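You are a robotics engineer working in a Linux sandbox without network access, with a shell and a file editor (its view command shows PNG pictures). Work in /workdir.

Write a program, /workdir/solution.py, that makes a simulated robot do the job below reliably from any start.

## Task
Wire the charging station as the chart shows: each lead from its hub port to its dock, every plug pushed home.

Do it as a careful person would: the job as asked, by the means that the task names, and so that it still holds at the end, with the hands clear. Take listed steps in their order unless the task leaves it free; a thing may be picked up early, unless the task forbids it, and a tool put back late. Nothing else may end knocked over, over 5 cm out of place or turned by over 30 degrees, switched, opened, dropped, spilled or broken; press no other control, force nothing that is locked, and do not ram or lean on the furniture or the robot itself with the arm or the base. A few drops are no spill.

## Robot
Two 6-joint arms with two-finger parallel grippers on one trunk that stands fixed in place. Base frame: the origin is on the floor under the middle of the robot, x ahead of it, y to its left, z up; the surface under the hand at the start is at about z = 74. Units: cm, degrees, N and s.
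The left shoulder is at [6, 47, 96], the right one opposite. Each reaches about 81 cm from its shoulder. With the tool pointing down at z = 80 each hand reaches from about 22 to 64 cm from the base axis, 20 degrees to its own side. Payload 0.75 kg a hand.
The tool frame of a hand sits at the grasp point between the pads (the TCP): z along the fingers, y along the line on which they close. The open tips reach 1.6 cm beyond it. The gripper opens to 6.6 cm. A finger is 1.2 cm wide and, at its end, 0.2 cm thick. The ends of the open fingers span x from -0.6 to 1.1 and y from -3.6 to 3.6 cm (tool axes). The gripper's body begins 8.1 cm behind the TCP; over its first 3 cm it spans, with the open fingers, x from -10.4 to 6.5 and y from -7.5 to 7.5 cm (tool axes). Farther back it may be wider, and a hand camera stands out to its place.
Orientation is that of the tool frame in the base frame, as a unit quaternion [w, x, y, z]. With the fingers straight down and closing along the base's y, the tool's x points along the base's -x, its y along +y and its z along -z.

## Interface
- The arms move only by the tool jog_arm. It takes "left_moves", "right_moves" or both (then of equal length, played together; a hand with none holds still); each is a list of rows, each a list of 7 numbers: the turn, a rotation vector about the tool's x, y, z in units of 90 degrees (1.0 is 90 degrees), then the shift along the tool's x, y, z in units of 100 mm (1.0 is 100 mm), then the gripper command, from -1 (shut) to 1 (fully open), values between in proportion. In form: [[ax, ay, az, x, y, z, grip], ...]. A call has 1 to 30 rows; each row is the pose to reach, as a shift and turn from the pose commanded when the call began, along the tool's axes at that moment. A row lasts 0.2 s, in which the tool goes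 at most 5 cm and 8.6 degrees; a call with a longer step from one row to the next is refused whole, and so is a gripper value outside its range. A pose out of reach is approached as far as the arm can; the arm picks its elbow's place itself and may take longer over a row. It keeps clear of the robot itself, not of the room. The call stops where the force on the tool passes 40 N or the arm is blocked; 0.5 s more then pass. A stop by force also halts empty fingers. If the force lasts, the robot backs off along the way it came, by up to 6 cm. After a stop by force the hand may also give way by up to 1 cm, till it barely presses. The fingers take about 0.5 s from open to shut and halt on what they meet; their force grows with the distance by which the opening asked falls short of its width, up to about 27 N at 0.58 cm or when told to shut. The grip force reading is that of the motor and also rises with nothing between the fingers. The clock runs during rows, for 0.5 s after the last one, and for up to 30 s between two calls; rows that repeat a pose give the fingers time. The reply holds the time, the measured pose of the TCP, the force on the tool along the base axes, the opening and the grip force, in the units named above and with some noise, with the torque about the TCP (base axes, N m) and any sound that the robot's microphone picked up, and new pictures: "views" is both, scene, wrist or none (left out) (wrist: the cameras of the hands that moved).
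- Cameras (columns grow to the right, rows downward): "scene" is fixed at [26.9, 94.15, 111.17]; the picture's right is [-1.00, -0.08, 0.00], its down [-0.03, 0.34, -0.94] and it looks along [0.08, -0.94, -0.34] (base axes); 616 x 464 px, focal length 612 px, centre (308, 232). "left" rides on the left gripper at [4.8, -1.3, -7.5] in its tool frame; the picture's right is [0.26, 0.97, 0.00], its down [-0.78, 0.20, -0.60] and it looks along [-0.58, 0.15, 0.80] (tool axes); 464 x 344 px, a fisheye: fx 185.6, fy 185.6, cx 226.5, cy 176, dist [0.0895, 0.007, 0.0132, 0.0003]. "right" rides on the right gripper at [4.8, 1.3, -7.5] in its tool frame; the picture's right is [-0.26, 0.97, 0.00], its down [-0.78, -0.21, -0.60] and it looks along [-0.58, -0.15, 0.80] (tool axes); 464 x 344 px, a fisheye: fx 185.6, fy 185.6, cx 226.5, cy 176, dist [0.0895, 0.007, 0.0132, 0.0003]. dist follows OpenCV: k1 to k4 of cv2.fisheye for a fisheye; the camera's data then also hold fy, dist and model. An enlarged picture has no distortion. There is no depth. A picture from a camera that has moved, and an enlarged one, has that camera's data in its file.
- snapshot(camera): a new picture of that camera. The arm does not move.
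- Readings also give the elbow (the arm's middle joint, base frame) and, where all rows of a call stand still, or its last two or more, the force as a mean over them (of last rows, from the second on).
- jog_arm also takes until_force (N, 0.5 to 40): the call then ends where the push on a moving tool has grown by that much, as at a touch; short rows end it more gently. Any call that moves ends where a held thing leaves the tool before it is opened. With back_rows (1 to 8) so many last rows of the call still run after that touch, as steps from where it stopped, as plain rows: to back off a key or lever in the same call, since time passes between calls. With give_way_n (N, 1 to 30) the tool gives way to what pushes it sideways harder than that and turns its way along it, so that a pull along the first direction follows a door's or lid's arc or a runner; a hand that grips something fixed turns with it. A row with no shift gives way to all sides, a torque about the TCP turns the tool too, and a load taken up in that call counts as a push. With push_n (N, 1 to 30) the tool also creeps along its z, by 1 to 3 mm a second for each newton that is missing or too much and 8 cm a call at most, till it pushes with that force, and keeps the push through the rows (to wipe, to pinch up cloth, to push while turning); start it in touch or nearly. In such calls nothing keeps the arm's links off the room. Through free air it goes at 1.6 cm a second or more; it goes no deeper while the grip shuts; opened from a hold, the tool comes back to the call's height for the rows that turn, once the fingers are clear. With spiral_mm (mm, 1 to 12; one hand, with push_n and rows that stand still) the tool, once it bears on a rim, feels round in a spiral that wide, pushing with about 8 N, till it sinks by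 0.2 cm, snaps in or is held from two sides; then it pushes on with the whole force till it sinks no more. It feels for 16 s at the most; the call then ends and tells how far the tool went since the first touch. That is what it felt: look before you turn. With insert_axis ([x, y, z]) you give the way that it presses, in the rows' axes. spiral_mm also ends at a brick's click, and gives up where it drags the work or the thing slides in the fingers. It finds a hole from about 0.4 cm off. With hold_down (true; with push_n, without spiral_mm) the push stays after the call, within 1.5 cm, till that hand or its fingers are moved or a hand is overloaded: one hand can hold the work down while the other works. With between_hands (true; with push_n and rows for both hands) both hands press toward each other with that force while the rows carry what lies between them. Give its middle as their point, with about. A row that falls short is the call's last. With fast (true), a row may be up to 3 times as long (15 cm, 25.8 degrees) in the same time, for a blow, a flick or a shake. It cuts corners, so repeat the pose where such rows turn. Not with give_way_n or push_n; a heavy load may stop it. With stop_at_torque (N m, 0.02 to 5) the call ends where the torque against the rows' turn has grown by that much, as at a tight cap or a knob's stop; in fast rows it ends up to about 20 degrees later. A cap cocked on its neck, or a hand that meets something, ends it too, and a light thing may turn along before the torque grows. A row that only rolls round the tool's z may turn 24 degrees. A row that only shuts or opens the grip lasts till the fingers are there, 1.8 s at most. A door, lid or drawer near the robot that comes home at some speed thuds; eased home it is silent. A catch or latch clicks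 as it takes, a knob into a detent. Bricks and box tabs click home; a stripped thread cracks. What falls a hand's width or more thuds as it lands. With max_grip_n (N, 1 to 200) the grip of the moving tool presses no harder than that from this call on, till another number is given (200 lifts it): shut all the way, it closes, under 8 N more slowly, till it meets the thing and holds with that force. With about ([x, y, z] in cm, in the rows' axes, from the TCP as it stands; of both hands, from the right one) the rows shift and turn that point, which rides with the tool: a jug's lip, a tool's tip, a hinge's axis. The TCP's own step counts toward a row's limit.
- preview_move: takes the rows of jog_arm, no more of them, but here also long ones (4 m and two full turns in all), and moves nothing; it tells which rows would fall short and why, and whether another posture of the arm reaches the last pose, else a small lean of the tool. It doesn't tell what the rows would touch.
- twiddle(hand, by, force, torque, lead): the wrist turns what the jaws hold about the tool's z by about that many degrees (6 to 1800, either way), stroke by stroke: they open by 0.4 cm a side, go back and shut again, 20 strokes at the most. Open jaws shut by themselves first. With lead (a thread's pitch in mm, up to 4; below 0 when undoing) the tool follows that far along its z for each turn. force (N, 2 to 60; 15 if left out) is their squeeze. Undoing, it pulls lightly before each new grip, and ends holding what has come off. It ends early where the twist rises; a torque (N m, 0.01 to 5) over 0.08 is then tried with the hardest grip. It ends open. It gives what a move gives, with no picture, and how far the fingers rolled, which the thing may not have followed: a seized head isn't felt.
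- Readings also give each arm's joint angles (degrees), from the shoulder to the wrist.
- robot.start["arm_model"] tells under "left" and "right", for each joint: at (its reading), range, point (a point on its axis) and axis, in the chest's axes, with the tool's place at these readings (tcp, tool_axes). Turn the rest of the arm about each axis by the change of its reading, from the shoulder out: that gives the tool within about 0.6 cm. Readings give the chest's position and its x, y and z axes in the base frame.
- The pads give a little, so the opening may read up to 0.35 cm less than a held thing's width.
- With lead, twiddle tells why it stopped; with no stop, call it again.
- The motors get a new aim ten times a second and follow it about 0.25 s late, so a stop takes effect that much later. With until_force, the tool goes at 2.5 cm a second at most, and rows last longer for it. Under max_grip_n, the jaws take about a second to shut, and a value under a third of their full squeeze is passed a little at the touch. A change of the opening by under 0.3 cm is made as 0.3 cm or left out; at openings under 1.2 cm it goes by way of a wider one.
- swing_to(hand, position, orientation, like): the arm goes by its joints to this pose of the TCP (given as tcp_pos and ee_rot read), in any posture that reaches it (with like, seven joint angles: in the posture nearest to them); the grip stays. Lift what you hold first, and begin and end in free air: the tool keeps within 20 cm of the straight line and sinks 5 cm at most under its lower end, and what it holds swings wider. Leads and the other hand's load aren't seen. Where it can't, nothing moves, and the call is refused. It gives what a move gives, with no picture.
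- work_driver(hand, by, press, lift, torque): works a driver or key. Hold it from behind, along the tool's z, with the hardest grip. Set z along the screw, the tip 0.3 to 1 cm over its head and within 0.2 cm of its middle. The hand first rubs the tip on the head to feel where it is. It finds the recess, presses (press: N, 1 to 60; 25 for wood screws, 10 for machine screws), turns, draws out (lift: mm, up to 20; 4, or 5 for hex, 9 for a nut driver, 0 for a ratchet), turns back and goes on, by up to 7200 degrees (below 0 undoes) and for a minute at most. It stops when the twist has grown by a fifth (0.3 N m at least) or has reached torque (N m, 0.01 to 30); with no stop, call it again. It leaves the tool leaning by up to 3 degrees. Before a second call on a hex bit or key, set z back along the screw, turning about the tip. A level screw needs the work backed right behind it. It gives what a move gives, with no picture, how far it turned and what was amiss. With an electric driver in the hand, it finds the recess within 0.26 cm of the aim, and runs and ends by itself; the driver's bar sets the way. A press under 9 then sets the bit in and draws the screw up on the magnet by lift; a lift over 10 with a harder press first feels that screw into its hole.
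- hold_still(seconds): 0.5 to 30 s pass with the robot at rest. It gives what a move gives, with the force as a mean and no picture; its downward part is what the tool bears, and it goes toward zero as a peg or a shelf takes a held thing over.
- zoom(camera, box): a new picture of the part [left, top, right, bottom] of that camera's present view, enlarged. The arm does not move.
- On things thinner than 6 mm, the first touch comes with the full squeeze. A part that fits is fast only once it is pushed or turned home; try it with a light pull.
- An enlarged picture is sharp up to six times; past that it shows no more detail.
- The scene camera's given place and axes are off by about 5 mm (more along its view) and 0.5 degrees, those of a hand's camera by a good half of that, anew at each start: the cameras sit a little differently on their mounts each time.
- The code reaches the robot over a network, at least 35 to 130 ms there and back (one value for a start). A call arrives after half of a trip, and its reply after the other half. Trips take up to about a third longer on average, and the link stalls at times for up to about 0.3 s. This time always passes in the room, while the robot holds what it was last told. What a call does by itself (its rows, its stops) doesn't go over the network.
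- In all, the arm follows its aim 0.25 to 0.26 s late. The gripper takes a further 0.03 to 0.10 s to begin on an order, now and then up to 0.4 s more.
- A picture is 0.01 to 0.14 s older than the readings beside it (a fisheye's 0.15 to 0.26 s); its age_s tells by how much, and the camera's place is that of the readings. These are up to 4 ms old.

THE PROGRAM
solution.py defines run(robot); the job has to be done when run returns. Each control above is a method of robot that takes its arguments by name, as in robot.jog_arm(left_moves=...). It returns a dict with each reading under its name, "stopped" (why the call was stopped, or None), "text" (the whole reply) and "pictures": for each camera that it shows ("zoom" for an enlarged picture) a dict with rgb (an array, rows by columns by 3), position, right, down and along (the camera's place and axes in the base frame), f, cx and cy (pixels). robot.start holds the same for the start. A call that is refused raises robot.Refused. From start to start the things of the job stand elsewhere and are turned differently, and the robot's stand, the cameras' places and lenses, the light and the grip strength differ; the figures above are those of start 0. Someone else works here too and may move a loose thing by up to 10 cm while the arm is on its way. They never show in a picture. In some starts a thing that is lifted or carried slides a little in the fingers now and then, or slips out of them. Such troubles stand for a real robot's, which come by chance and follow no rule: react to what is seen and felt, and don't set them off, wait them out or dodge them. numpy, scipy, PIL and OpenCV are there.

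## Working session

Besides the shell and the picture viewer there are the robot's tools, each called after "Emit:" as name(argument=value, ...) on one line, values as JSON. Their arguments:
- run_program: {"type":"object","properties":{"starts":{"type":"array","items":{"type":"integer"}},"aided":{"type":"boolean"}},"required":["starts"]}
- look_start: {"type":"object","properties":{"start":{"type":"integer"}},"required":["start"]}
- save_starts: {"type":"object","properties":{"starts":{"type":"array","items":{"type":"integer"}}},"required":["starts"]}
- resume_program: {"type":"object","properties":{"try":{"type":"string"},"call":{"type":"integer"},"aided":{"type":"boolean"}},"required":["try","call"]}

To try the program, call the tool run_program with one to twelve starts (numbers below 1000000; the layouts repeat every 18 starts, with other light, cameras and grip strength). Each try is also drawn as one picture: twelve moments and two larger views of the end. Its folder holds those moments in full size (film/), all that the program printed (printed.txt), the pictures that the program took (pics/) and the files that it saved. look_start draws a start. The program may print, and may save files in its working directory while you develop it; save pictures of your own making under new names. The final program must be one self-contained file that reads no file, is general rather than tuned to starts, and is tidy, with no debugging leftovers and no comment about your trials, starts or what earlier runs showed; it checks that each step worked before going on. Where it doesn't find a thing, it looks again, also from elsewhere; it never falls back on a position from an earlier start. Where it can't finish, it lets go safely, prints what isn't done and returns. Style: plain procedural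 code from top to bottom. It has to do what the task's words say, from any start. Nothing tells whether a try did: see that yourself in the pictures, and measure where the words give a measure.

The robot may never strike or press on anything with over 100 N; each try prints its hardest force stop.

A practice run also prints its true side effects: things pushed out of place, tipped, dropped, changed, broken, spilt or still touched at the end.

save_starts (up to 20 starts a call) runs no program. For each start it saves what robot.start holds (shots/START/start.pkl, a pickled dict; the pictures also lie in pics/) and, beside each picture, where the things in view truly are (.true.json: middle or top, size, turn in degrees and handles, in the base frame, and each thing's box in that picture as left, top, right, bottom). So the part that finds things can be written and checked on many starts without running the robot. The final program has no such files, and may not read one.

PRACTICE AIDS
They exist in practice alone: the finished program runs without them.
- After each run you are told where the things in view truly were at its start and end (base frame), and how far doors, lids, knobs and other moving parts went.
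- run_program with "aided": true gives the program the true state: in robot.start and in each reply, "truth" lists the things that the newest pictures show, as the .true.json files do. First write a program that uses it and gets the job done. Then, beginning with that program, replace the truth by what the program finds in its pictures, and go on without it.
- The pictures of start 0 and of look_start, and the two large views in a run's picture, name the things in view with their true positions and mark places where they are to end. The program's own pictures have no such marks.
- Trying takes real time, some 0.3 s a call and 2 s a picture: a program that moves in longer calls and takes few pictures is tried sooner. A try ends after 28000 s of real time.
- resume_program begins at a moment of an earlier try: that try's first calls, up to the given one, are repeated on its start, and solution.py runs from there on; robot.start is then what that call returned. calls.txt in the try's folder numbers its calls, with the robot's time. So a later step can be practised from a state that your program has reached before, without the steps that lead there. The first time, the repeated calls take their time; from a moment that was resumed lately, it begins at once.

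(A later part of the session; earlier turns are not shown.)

```bash
cd /workdir && head -c 29000 src/p5.py
```

```text
# ---------------------------------------------------------------- where a plug can be taken

def axes_to_take(plug):
    """A plug's axes without their roll, and without their tilt unless it clearly stands nose down."""
    tilt = np.degrees(np.arcsin(-plug.R[2, 0]))
    return turn('ZY', [heading_of(plug.R), tilt if tilt > 15 else 0])


def lying_at(plug):
    R = axes_to_take(plug)
    return np.r_[plug.p[:2], TABLE + 0.5 - R[2, 0]], R


def room_at_port(hand, job, grip):
    return room_at(hand, job.port[hand.side], job.axes, grip, job.lean[hand.side])


def direct_route(job, p, R):
    """A hand and pitch that can take a plug from this pose to its port, if there are any."""
    routes = []
    for hand in job.hands:
        def room(pitch):
            grip = grip_for(job.kind, pitch)
            return min(room_at(hand, p, R, grip), room_at_port(hand, job, grip) + 1)

        pitch, spare = best_pitch(room)
        if spare > 2:
            routes.append(SimpleNamespace(hand=hand, pitch=pitch, direct=True, merit=min(spare, 6) - job.lever[hand.side] / 4))
    return max(routes, key=lambda route: route.merit, default=None)


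def best_place(hand, job, grip, places, spare):
    """The cheapest of these (cost, place) at which the hand can lay a plug down."""
    return next(((cost, place) for cost, place in places if room_at(hand, place, job.axes, grip) > spare), None)


def table_route(hands, job, p, R, places):
    """A hand and pitch that can take a plug from this pose to one of these places on the table."""
    routes = []
    for hand, pitch in product(hands, range(-25, 50, 10)):
        grip = grip_for(job.kind, pitch)
        spare = room_at(hand, p, R, grip)
        choice = best_place(hand, job, grip, places, 3) if spare > 0 else None
        if choice:
            merit = min(spare, 6) - 10 * choice[0] - 0.04 * abs(pitch - 25)
            routes.append(SimpleNamespace(hand=hand, pitch=pitch, direct=False, merit=merit))
    return max(routes, key=lambda route: route.merit, default=None)


def clutter(pic, mask, p, R, along, across):
    """The share of a patch, given round a plug's pose, that is covered by a mask."""
    a, b = (v.reshape(1, -1, 1) for v in np.meshgrid(along, across))
    return sample(mask, project(pic, p + a * R[:, 0] + b * R[:, 1])).mean()


def other_leads(pic, colour):
    return np.any([mask for other, mask in pic.lead.items() if other != colour], 0)


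def rate_places(views, job, places, start):
    """What it costs to lay a plug at each place, cheapest first: other leads there, its lead's other plug, and the way."""
    rated = []
    for place in places:
        if not job.mate.home or np.linalg.norm(place - job.mate.p) < 32:
            pic = min(views, key=lambda pic: np.linalg.norm(pic.at - place))
            others = other_leads(pic, job.colour)
            cost = (8 * clutter(pic, others, place, job.axes, np.arange(-5, 2, 0.25), np.arange(-3, 3.1, 0.25))
                    + 3 * clutter(pic, others, place, job.axes, np.arange(-8, 3, 0.25), np.arange(-5, 5.1, 0.25))
                    + sum(np.exp(-(np.linalg.norm(spot.p - place) / 6) ** 2) for spot in job.spots
                          if np.linalg.norm(spot.p - start) > 4)
                    + job.mate.home * np.exp(-((place[1] - job.mate.p[1]) / 3.5) ** 2))
            rated.append((cost + 0.01 * np.linalg.norm(place - start), place))
    return sorted(rated, key=lambda choice: choice[0])


def table_places(jobs):
    """Places on the table in front of the row, up to a little beyond its ends."""
    ports = np.array([job.p for job in jobs])
    return [np.array([ports[:, 0].mean() - back, y, TABLE + 0.5]) for back in (6, 9, 12)
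            for y in np.arange(ports[:, 1].min() - 15, ports[:, 1].max() + 16, 2.5)]


def in_loop(job, p, margin):
    """Whether the job's lead, once it is in both its ports, would lie on or round this place."""
    low, high = sorted([job.p[1], job.mate.p[1]])
    return low - margin < p[1] < high + margin and p[0] > job.p[0] - 20 - margin


def relay_places(jobs, views, job, plug):
    """Places from which one hand can take the plug to its port."""
    if job.relays is None:
        job.relays = [place for place in table_places(jobs) if abs(place[1] - job.p[1]) < 32
                      and all(direct_route(job, place + [1, side, 0], job.axes) for side in (-2, 2))]
    return rate_places(views, job, job.relays, plug.p)


def aside_places(jobs, views, job, plug):
    """Places outside the loops of the leads that are laid before this one."""
    earlier = [other for other in jobs if other.turn < job.turn]
    return rate_places(views, job, [place for place in table_places(jobs)
                                    if not any(in_loop(other, place, 7.5) for other in earlier)], plug.p)


def route_to_port(hands, jobs, views, job, plug):
    """Straight to the port if one hand can do that, or else to a place from where one can."""
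    route = None if plug.on_edge else direct_route(job, *lying_at(plug))
    return route or table_route(hands, job, *lying_at(plug), relay_places(jobs, views, job, plug))


def route_aside(hands, jobs, views, job, plug):
    return table_route(hands, job, *lying_at(plug), aside_places(jobs, views, job, plug))


# ---------------------------------------------------------------- finding plugs

def leads_of(jobs):
    """The jobs in pairs: the hub end and the dock end of each lead."""
    return [(job, job.mate) for job in jobs if job.kind == 'wide']


def note_plugs(jobs, views):
    """Give each job what looks like the loose plugs of its lead, the likeliest for its own first."""
    for lead in leads_of(jobs):
        seated = [job.p - [1.4, 0, 0] for job in lead if job.home]
        spots = []
        for pic in views if len(seated) < 2 else []:
            low, high = (lead[0].p[0] - 30, pic.at[1] - 38), (lead[0].p[0] + 8, pic.at[1] + 38)
            spots += [spot for spot in spot_plugs(pic, lead[0], low, high, TABLE + 0.5)
                      if all(np.linalg.norm(np.cross(unit(spot.middle - pic.at), p - pic.at)) > 3 for p in seated)]
        spots = distinct(spots, 3.5)
        for job in lead:
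            job.spots = sorted(spots, key=lambda spot: spot.match[job.mate.kind] - spot.match[job.kind] - 2 * min(spot.score, 0.68))
        if spots: note('spots', lead[0].colour, [(g.middle[:2].round().tolist(), round(heading_of(g.R)), [round(float(v), 2) for v in g.match.values()]) for g in lead[0].spots])  #D
    for pic in views: show(pic, 'leads')  #D


def identify(pic, wanted, near, radius):
    """The plug of a wanted job that lies within radius of near; its outline tells which it is.
    Most plugs lie flat, but one may lie on its edge or stand nose down."""
    job, doubt = wanted[0], np.array([6, 8, 15, 1, 1, 0.8])
    found = []
    for spot in spot_plugs(pic, job, near - radius, near + radius, near[2])[:3]:
        fits = []
        for on_edge, tilt in ((False, 0), (True, 0), (False, 25), (False, 50)):
            if all(fit.share < 0.8 for fit in fits):
                R = spot.R @ turn('y', tilt)
                p = spot.middle + unit(pic.at - spot.middle) * tilt / 25 + 1.4 * R[:, 0]
                for end in (job, job.mate):
                    shape = end.kind + ' on edge' * on_edge
                    if shape in BODY:
                        fits.append(fit_plug(pic, job.colour, shape, p, R, doubt * (1 + tilt / 25), pic.finger[1] | pic.finger[-1]))
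                        fits[-1].job, fits[-1].on_edge = end, on_edge
        note('   fits', round(float(spot.score), 2), [(f.shape, round(f.length, 1), round(f.share, 2)) for f in fits], [(f.p.round(2), Rotation.from_matrix(f.R).as_euler('ZYX', degrees=True).round()) for f in fits if f.length == max(g.length for g in fits)][0])  #D
        best = max(fits, key=lambda fit: fit.length - 1.5 * fit.on_edge)
        redraw(pic, job.colour, best)  #D
        if best.length > 3.5 and any(best.job is end for end in wanted):
            found.append(best)
    return min(found, key=lambda plug: np.linalg.norm(middle_of(plug) - near) - 0.5 * plug.length, default=None)


def middle_of(plug):
    return plug.p - 1.4 * plug.R[:, 0]


def examine(hands, wanted, spot, router):
    """Look at a spot from near by. If a wanted plug lies there, gives it, as seen by the hand
    that is to take it, and its route."""
    plug, looker = SimpleNamespace(p=spot.p, R=spot.R, job=wanted[0], on_edge=False), None
    for _ in range(3):
        route = router(plug.job, plug) if plug else None
        if route is None:
            break
        if route.hand is looker:
            return plug, route
        looker = route.hand
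        make_way(hands, looker)
        rise(looker, TABLE + 8)
        looker.opening, looker.lean = FULL_GAP, looker.usual_lean
        p, R = lying_at(plug)
        go(looker, *tool_for(p + 8 * UP, R, grip_for(plug.job.kind, route.pitch)), rest=2)
        pic = close_view(looker, p - 1.4 * R[:, 0], 190)
        plug = identify(pic, wanted, p - 1.4 * R[:, 0], 6)
        show(pic, 'plug')  #D
    return None


def find_plug(hands, jobs, job, router):
    """Examine the spots that may be the job's plug; if none is, look over the table from other places."""
    middle = np.mean([other.p for other in jobs], 0)
    for back, y, pitch in ((None, 0, 0), (17, 0, -10), (8, 42, 10), (8, -42, 10), (18, 28, -10), (18, -28, -10), (4, 15, 25), (4, -15, 25)):
        if back:
            hand = nearer(hands, middle[1] + y)
            make_way(hands, hand)
            rise(hand, TABLE + 9)
            go(hand, [middle[0] - back, middle[1] + y, TABLE + 20], tool_axes(pitch), rest=2)
            note_plugs(jobs, [wide_view(hand)])
        for spot in job.spots[:2]:
            found = examine(hands, [job], spot, router)
            if found:
                return found
    raise Setback('the plug was not found within reach')


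# ---------------------------------------------------------------- picking up and putting down

def choose_hold(pic, plug, backs):
    """How far behind its front to take a plug, and how much room to leave on its left and right,
    so that the fingers stay clear of cables."""
    length, width, height = BODY[plug.shape]
    R, others = axes_to_take(plug), other_leads(pic, plug.job.colour)
    cables = (others | pic.lead[plug.job.colour]).astype(np.uint8)
    block = np.array(list(product((0.2, -length - 0.2), (-0.5 * width - 0.15, 0.5 * width + 0.15), (-0.6 * height, 0.6 * height))))
    neck = np.array(list(product([-length - 2], (-0.45, 0.45), (-0.45, 0.45))))
    cv2.fillConvexPoly(cables, cv2.convexHull(project(pic, plug.p + np.vstack([block, neck]) @ plug.R.T).astype(np.int32)), 0)
    cables |= others
    floor, top = plug.p - (height / 2 - 0.25) * UP, plug.p + (height / 2 + 0.25) * UP

    def crowding(choice):
        back, left, right = choice
        along = np.linspace(-0.9, 0.8, 9) - back
        lanes = sum(clutter(pic, cables, level, R, along, side * np.arange(width / 2 + 0.1, width / 2 + room + 0.45, 0.1))
                    * (room + 0.35) * weight
                    for side, room in ((1, left), (-1, right)) for level, weight in ((floor, 1), (top, 0.3)))
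        over = clutter(pic, others, top, R, along, np.linspace(-0.5, 0.5, 7) * width)
        return lanes + over + 0.03 * abs(back - 1.7) - 0.02 * (left + right)

    choice = min(product(backs, (0.25, 0.45, 0.8), (0.25, 0.45, 0.8)), key=crowding)
    note('   grip', choice, round(crowding(choice), 2))  #D
    return choice


def take_hold(hand, plug, pitch, backs=(1.1, 1.4, 1.7, 2.0, 2.3)):
    """Lower the fingers round a plug and shut them. Gives the plug's pose in the tool frame."""
    hand.opening = BODY[plug.shape][1] + 2.2
    for _ in range(3):
        p, R = tool_for(plug.p, axes_to_take(plug), grip_for(plug.shape, pitch))
        go(hand, p + 2.8 * UP, R, step=2.5, rest=2)
        pic = close_view(hand, middle_of(plug), 130)
        guess, plug = plug, identify(pic, [plug.job], middle_of(plug), 4)
        show(pic, 'near')  #D
        if plug is None:
            raise Setback('the plug is no longer where it was seen')
        if np.linalg.norm(plug.p - guess.p) < 1.2 and angle_between(plug.R, guess.R) < 15:
            break
    back, left, right = choose_hold(pic, plug, backs)
    axes, grip = axes_to_take(plug), grip_for(plug.shape, pitch, back)
    p, R = tool_for(plug.p + (left - right) / 2 * axes[:, 1], axes, grip)
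    hand.opening = BODY[plug.shape][1] + left + right
    go(hand, p + 1.6 * UP, R, step=0.5)
    go(hand, p + 0.7 * UP, R, step=1)
    go(hand, p, R, step=0.4)
    note('   down', (hand.pos - p).round(2), hand.force)  #D
    if hand.pos[2] > p[2] + 0.2:
        relax(hand)
    set_fingers(hand, 0)
    check_hold(hand)
    tilt = np.degrees(np.arcsin(axes[2, 0]) - np.arcsin(plug.R[2, 0]))
    return plug, (grip[0], grip[1] @ turn('y', tilt))


def check_hold(hand):
    if hand.squeeze < 8 or hand.gap < 0.3:
        raise Setback('the plug is not in the fingers')


def pitch_of(grip):
    return np.degrees(np.arctan2(grip[1][2, 0], -grip[1][0, 0]))


def measure_grip(hand, job, grip, pic):
    """Where the plug sits in the fingers. The pads fix its side position and two of its turns."""
    R = true_axes(hand)
    fits = []
    for slide, tilt in ((0, 0), (0.5, 0), (-0.5, 0), (0, 15), (0, -15)):
        if all(fit.share < 0.6 for fit in fits):
            axes = R @ tool_axes(pitch_of(grip) + tilt).T
            fits.append(fit_plug(pic, job.colour, job.kind, hand.pos + R @ (grip[0] * [1, 0, 1]) + slide * axes[:, 0], axes,
                                 np.array([0.7, 5, 0.7, 0.4, 0.04, 0.25]), pic.finger[-hand.sign]))
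    plug = max(fits, key=lambda fit: fit.length)
    grip = R.T @ (plug.p - hand.pos), R.T @ plug.R
    note('   held', grip[0].round(2), Rotation.from_matrix(tool_axes(0) @ grip[1]).as_euler('ZYX', degrees=True).round(1), round(plug.length, 1), round(plug.share, 2), hand.gap, hand.squeeze, len(fits))  #D
    return grip if plug.length > 2.5 else None


def pick(hand, plug, pitch):
    """Take a plug off the table. Gives the plug as last seen, its grip, and whether that is fit for plugging in."""
    plug, grip = take_hold(hand, plug, pitch)
    if hand.gap > BODY[plug.shape][1] + 0.15:
        raise Setback('more than the plug is in the fingers')
    go(hand, hand.pos + 5 * UP - [hand.pos[0] > plug.job.p[0] - 8, 0, 0], true_axes(hand), step=2, rest=2)
    check_hold(hand)
    if plug.on_edge or hand.gap < BODY[plug.shape][1] - 0.28:
        return plug, grip, False
    pic = close_view(hand, hand.pos + true_axes(hand) @ (grip[0] - 1.6 * grip[1][:, 0]), 100)
    measured = measure_grip(hand, plug.job, grip, pic)
    show(pic, 'held')  #D
    return plug, measured or grip, measured is not None and -8 < pitch_of(measured) < 52


def put_down(hand, job, grip, places):
    """Lay the held plug at the best place in reach. One that is held by its flat sides is tipped over as it is let go."""
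    choice = best_place(hand, job, grip, places, 2) or best_place(hand, job, grip, places, 0)
    if choice is None:
        raise Setback('there is no place in reach to lay the plug')
    place, axes, height = choice[1], job.axes, 0.0
    if hand.gap < BODY[job.kind][1] - 0.28:
        ways = [job.axes @ turn('x', roll) for roll in (40, -40)[::1 if job.tries % 2 else -1]]
        axes, height = max(ways, key=lambda R: min(room_at(hand, place, R, grip), 3)), 0.7
    go(hand, *tool_for(place + 5 * UP, job.axes, grip), step=3)
    go(hand, *tool_for(place + 2 * UP, axes, grip), step=1.5)
    go(hand, *tool_for(place + height * UP, axes, grip), step=0.7)
    note('   put', place.round(1), (hand.pos - tool_for(place, axes, grip)[0]).round(2), hand.force)  #D
    let_go(hand)


def let_go(hand):
    relax(hand)
    set_fingers(hand, min(hand.gap + 1.3, FULL_GAP))
    go(hand, hand.pos + [-1, 0, 6], true_axes(hand), step=1.5)


# ---------------------------------------------------------------- plugging in

def sight_port(hand, job, grip, radius):
    """Measure the port and the held plug in one picture. Gives the grip, and the line of sight to the port."""
    check_hold(hand)
    port = job.port[hand.side]
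    held = hand.pos + true_axes(hand) @ (grip[0] - 3 * grip[1][:, 0])
    eye = hand.pos + true_axes(hand) @ hand.camera_at
    pic = close_view(hand, eye + unit(port + UP - eye) + unit(held - eye), 140)
    grip = measure_grip(hand, job, grip, pic)
    spot, clear = find_port(pic, port, job.axes, job.kind, radius)
    p, R, score = fit_edges(pic, job.edges, spot if clear > 4 else port, job.axes, (8, 5, 3, 2), [0.6] * 3 + [0.5] * 3, 0.05)
    fit_edges(pic, job.edges, p, R, (2,), doubt=[.001] * 6); show(pic, 'port', port=port, grip=grip, axes=job.axes)  #D
    note('   port', (p - port).round(2), rotvec(R @ job.axes.T).round(1), round(score, 2), round(clear, 1), (spot - p).round(2))  #D
    if grip is None:
        raise Setback('the plug sits askew in the fingers')
    if score > 0.5:
        job.port[hand.side] = straighten(hand, p, R, job.axes)
    return grip, unit(p - pic.at)


def depth_in(hand, job, grip):
    """How far the held plug's tip is beyond the face of its box."""
    return job.axes[:, 0] @ (hand.pos + true_axes(hand) @ grip[0] - job.port[hand.side]) + TIP[job.kind] - FACE


def drive_home(hand, job, grip):
    """Push along the port with rising force until the plug snaps in, or proves to stand on the face.
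    What the waist cannot give is made up for by pushing outward from the shoulder."""
    axes, depths = true_axes(hand), []
    reach = job.port[hand.side] - hand.shoulder
    hand.heard.discard('snap')
    for force in (3, 6, 9, 12, 15, 18, 20, 22, 24, 26, 28, 30, 32):
        outward = np.sign(reach[1]) * max(force * abs(reach[1]) - WAIST_TORQUE, 0) / reach[0]
        press(hand, hand.pos + 0.1 * job.axes[:, 0], axes, job.axes @ [force, outward, 0])
        depths.append(depth_in(hand, job, grip))
        note('      f', force, round(depths[-1], 2), standoff(hand, job, grip)[1:].round(2), hand.force, hand.gap)  #D
        stalled = force >= 15 and depths[-1] < depths[-3] + 0.05
        if 'snap' in hand.heard or stalled and depths[-1] < 0.28 or depths[-1] > TIP[job.kind] + 0.6:
            break
    return depths[-1]


def plug_in(hand, job, grip):
    """Line the held plug up with its port and push it in; after a miss, look again and aim anew.
    Tells whether it snapped home."""
    def tool_at(gap, y=0.0, z=0.0):
        return tool_for(job.port[hand.side] + job.axes @ [FACE - TIP[job.kind] - gap, y, z], job.axes, grip)

    aside, bias = -hand.sign, np.zeros(3)
    hand.lean = job.lean[hand.side]
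    go(hand, *tool_at(5.5, 0.8 * aside, 3.0), step=3)
    go(hand, *tool_at(3.4, 0.7 * aside, 0.5), step=1.5, rest=2)
    grip, _ = sight_port(hand, job, grip, 1.8)
    for nudge in np.array([(0, 0), (0, 0), (0, 1), (0, -1), (1, 0), (-1, 0), (0, 2), (0, -2)]) * 0.13:
        go(hand, *tool_at(2.0, 0.4 * aside, 0.05), step=1, rest=2)
        grip, sight = sight_port(hand, job, grip, 0.6)
        y, z = bias[1:] + nudge
        job.user = hand
        for gap in (1.2, 0.7, 0.35, 0.12, -0.1):
            go(hand, *tool_at(gap - bias[0], y, z), step=1)
            note('      at', gap, round(depth_in(hand, job, grip), 2), standoff(hand, job, grip)[1:].round(2))  #D
        depth = drive_home(hand, job, grip)
        note('   RESULT', job.colour, job.kind, hand.side, 'snap' if 'snap' in hand.heard else 'stuck' if depth > 0.28 else 'miss', round(depth, 2))  #D
        if 'snap' in hand.heard or depth > 0.28:
            return 'snap' in hand.heard
        bias = job.axes.T @ sight / (job.axes[:, 0] @ sight) * np.clip(depth, -0.3, 0.3)
        relax(hand)
        go(hand, *tool_at(1.0, y, z), step=0.7)
        go(hand, *tool_at(3.0, 0.7 * aside, 0.4), step=1.5)
    raise Setback('the plug did not find its port')


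def inspect(hands, job):
    """Look at a port from above. Gives the plug in it, if there is one, with how far it stands out."""
    hand = job.user
    make_way(hands, hand)
    rise(hand, TABLE + 8)
    hand.lean, hand.opening = job.lean[hand.side], FULL_GAP
    port = job.port[hand.side]
    pic = look_down_on(hand, port - [2.5, 0, 0], [1, 0, 6.5], 170)
    return seated_plug(pic, job, port)


def seated_plug(pic, job, port):
    plug = identify(pic, [job], port - [1.4, 0, 0], 2.5)
    show(pic, 'inspect', port=port, axes=job.axes)  #D
    if plug is None or abs(plug.p[1] - port[1]) > 1.5 or abs(plug.p[2] - port[2]) > 0.9 or angle_between(plug.R, job.axes) > 15:
        return None
    p, R, score = max((fit_edges(pic, job.edges, plug.p + [out, 0, 0], job.axes, (8, 5, 3, 2), (1.5, 1.5, 1.5, 0.3, 0.05, 0.03), 0.05)
                       for out in (-0.1, 0.25, 0.6)), key=lambda fit: fit[2])
    fit_edges(pic, job.edges, p, R, (2,), doubt=[.001] * 6)  #D
    sight, off = R.T @ unit(plug.p - pic.at), R.T @ (plug.p - p)
    plug.out = FACE - (off[0] - sight[0] * off[2] / sight[2])
    note('   inspect', job.colour, job.kind, (p - port).round(2), round(score, 2), off.round(2), 'out', round(plug.out, 2)); show(pic, 'inspect', port=port, axes=job.axes)  #D
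    return plug if score > 0.4 and plug.out < TIP[job.kind] + 0.2 else None


def push_again(hand, plug):
    """Take a plug that stands out of its port by its neck, and push it home."""
    job = plug.job
    pitch, _ = best_pitch(lambda pitch: room_at(hand, plug.p, job.axes, grip_for(job.kind, pitch)))
    _, grip = take_hold(hand, plug, pitch, backs=(2.0,) if job.tries % 2 else (3.5,))
    drive_home(hand, job, grip)
    job.home = 'snap' in hand.heard or plug.out < 0.15
    let_go(hand)


# ---------------------------------------------------------------- the job

def survey(hands):
    for hand in hands:
        for spot in ([30, 33 * hand.sign, TABLE + 24], [34, 42 * hand.sign, TABLE + 20]):
            go(hand, spot, tool_axes(-8), rest=2)
            if calibrate_camera(hand):
                break
    hub = find_hub(hands)
    for hand in hands:
        hand.perch = np.array([hub.p[0] - 13, hub.p[1] + 29 * hand.sign, TABLE + 31])
    for hand in hands:
        if hand.side not in hub.at and abs(hub.p[1] - hand.shoulder[1]) < 55:
            study(hands, hand, hub, ['wide'])
    docks = find_docks(hands, hub)
    for hand in hands:
        leans = [rotvec(box.lean[hand.side]) for box in [hub] + docks if hand.side in box.lean]
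        hand.usual_lean = from_rotvec(np.mean(leans or [np.zeros(3)], 0))
        note('leans', hand.side, np.round(leans, 1).tolist())  #D
    jobs = plan_jobs(hands, hub, docks, read_chart(hands, hub, docks))
    look_over(hands, jobs)
    return in_order(jobs)


def in_order(jobs):
    """Put the plugs in an order in which the leads do not get hooked round each other. First come the
    leads that lie near their ports and will not cross: all their dock ends, which draws them apart, then
    their hub ends. The other leads are then laid over them one by one."""
    def way(lead):
        spots = [spot.p[1] for spot in lead[0].spots[:2]]
        return abs(np.mean(spots) - (lead[0].p[1] + lead[1].p[1]) / 2) if spots else 25

    first, later = [], []
    for lead in sorted(leads_of(jobs), key=way):
        crossing = any(in_loop(other, job.p, 0) for other, _ in first for job in lead)
        (later if crossing else first).append(lead)
    for number, lead in [(0, lead) for lead in first] + list(enumerate(later, 1)):
        lead[0].turn = lead[1].turn = number
    first.sort(key=lambda lead: lead[1].p[1])
    return [dock for _, dock in first] + [hub for hub, _ in first] + [job for lead in later for job in lead]


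def in_the_way(jobs, job, checked):
    """Loose plugs of later leads over which the job's lead would be laid, the farthest from the hub first."""
    spots = [(other, spot) for other in jobs if other.turn > job.turn and not other.home and other.tries < MOST_TRIES
             for spot in other.spots[:1] if spot.score > 0.6 and in_loop(job, spot.middle, 4.5)
             and all(colour != other.colour or np.linalg.norm(spot.p - p) > 2.5 for colour, p in checked)]
    middle = np.mean([other.p[1] for other in jobs])
    return sorted(spots, key=lambda item: -abs(item[1].p[1] - middle))


def work_on(hands, jobs, views, job, checked):
    """One step toward getting the job's plug home: clear its way, bring it nearer, or plug it in."""
    if job.user:
        plug = inspect(hands, job)
        if plug is None:
            job.user = None
        else:
            push_again(job.user, plug)
        return

    for other, spot in in_the_way(jobs, job, checked):
        found = examine(hands, [end for end in (other, other.mate) if not end.home], spot, partial(route_aside, hands, jobs, views))
        if found and in_loop(job, middle_of(found[0]), 5.5):
            plug, route = found
            note('aside', plug.job.colour, plug.shape, route.hand.side, route.pitch, plug.p.round(1), round(heading_of(plug.R)))  #D
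            plug, grip, _ = pick(route.hand, plug, route.pitch)
            put_down(route.hand, plug.job, grip, aside_places(jobs, views, plug.job, plug))
            return
        checked.append((other.colour, spot.p))

    plug, route = find_plug(hands, jobs, job, partial(route_to_port, hands, jobs, views))
    note('route', route.hand.side, route.pitch, plug.shape, plug.p.round(1), round(heading_of(plug.R)), route.direct)  #D
    plug, grip, sound = pick(route.hand, plug, route.pitch)
    if sound and route.direct and room_at_port(route.hand, job, grip) > -0.5:
        job.home = plug_in(route.hand, job, grip)
        let_go(route.hand)
    else:
        put_down(route.hand, job, grip, relay_places(jobs, views, job, plug))


def recover(hands):
    """After a setback: lower whatever is held to the table, let go and lift the hands clear."""
    for hand in hands:
        for attempt in range(3):
            try:
                if hand.opening == 0:
                    at_row = hand.pos[0] > hand.perch[0] + 8.5
                    if hand.squeeze > 8 and hand.pos[2] > TABLE + 2.5 and not at_row and attempt == 0:
                        go(hand, np.r_[hand.pos[:2], TABLE + 2.2], true_axes(hand), step=1)
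                    let_go(hand)
                park(hand)
                break
            except (Setback, hand.robot.Refused) as trouble:
                print('While clearing the', hand.side, 'hand:', trouble)


def look_over(hands, jobs):
    make_way(hands, None)
    views = [wide_view(hand) for hand in hands]
    note_plugs(jobs, views)
    return views


def connect_all(hands, jobs):
    checked = []
    while True:
        if any('pop' in hand.heard for hand in hands):
            check_all(hands, jobs)
        job = next((job for job in jobs if not job.home and job.tries < MOST_TRIES), None)
        if job is None:
            return
        try:
            views = look_over(hands, jobs)
            note('JOB', job.name, job.tries, clock())  #D
            work_on(hands, jobs, views, job, checked)
        except (Setback, hands[0].robot.Refused) as trouble:
            print(f'{job.name}: {trouble}')
            note('SETBACK', trouble)  #D
            recover(hands)
        job.tries += 1


def check_all(hands, jobs):
    """Look at every plug that went home; one that has come out again is open once more."""
    for hand in hands:
        hand.heard.clear()
    for job in sorted((job for job in jobs if job.home), key=lambda job: job.p[1]):
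        try:
            plug = inspect(hands, job)
            job.home = plug is not None and plug.out < 0.3
        except (Setback, hands[0].robot.Refused) as trouble:
            print(f'{job.name}: {trouble}')
            recover(hands)


def run(robot):
    hands = [new_hand(robot, side) for side in ('left', 'right')]
    jobs = None
    for _ in range(3):
        try:
            jobs = jobs or survey(hands)
        except (Setback, robot.Refused) as trouble:
            print('Survey:', trouble)
            recover(hands)
    if jobs is None:
        print('Not done: no lead is connected, as the station could not be made out.')
        save_log()  #D
        return

    for _ in range(3):
        connect_all(hands, jobs)
        check_all(hands, jobs)
        if all(job.home or job.tries >= MOST_TRIES for job in jobs):
            break
    recover(hands)
    missing = [job.name for job in jobs if not job.home]
    print('Not done: ' + '; '.join(missing) if missing else 'All plugs are home.')
    note('END', missing, clock()); save_log()  #D
```

```bash
cd /workdir && tail -c +29001 src/p5.py
```

```text
(no output)
```

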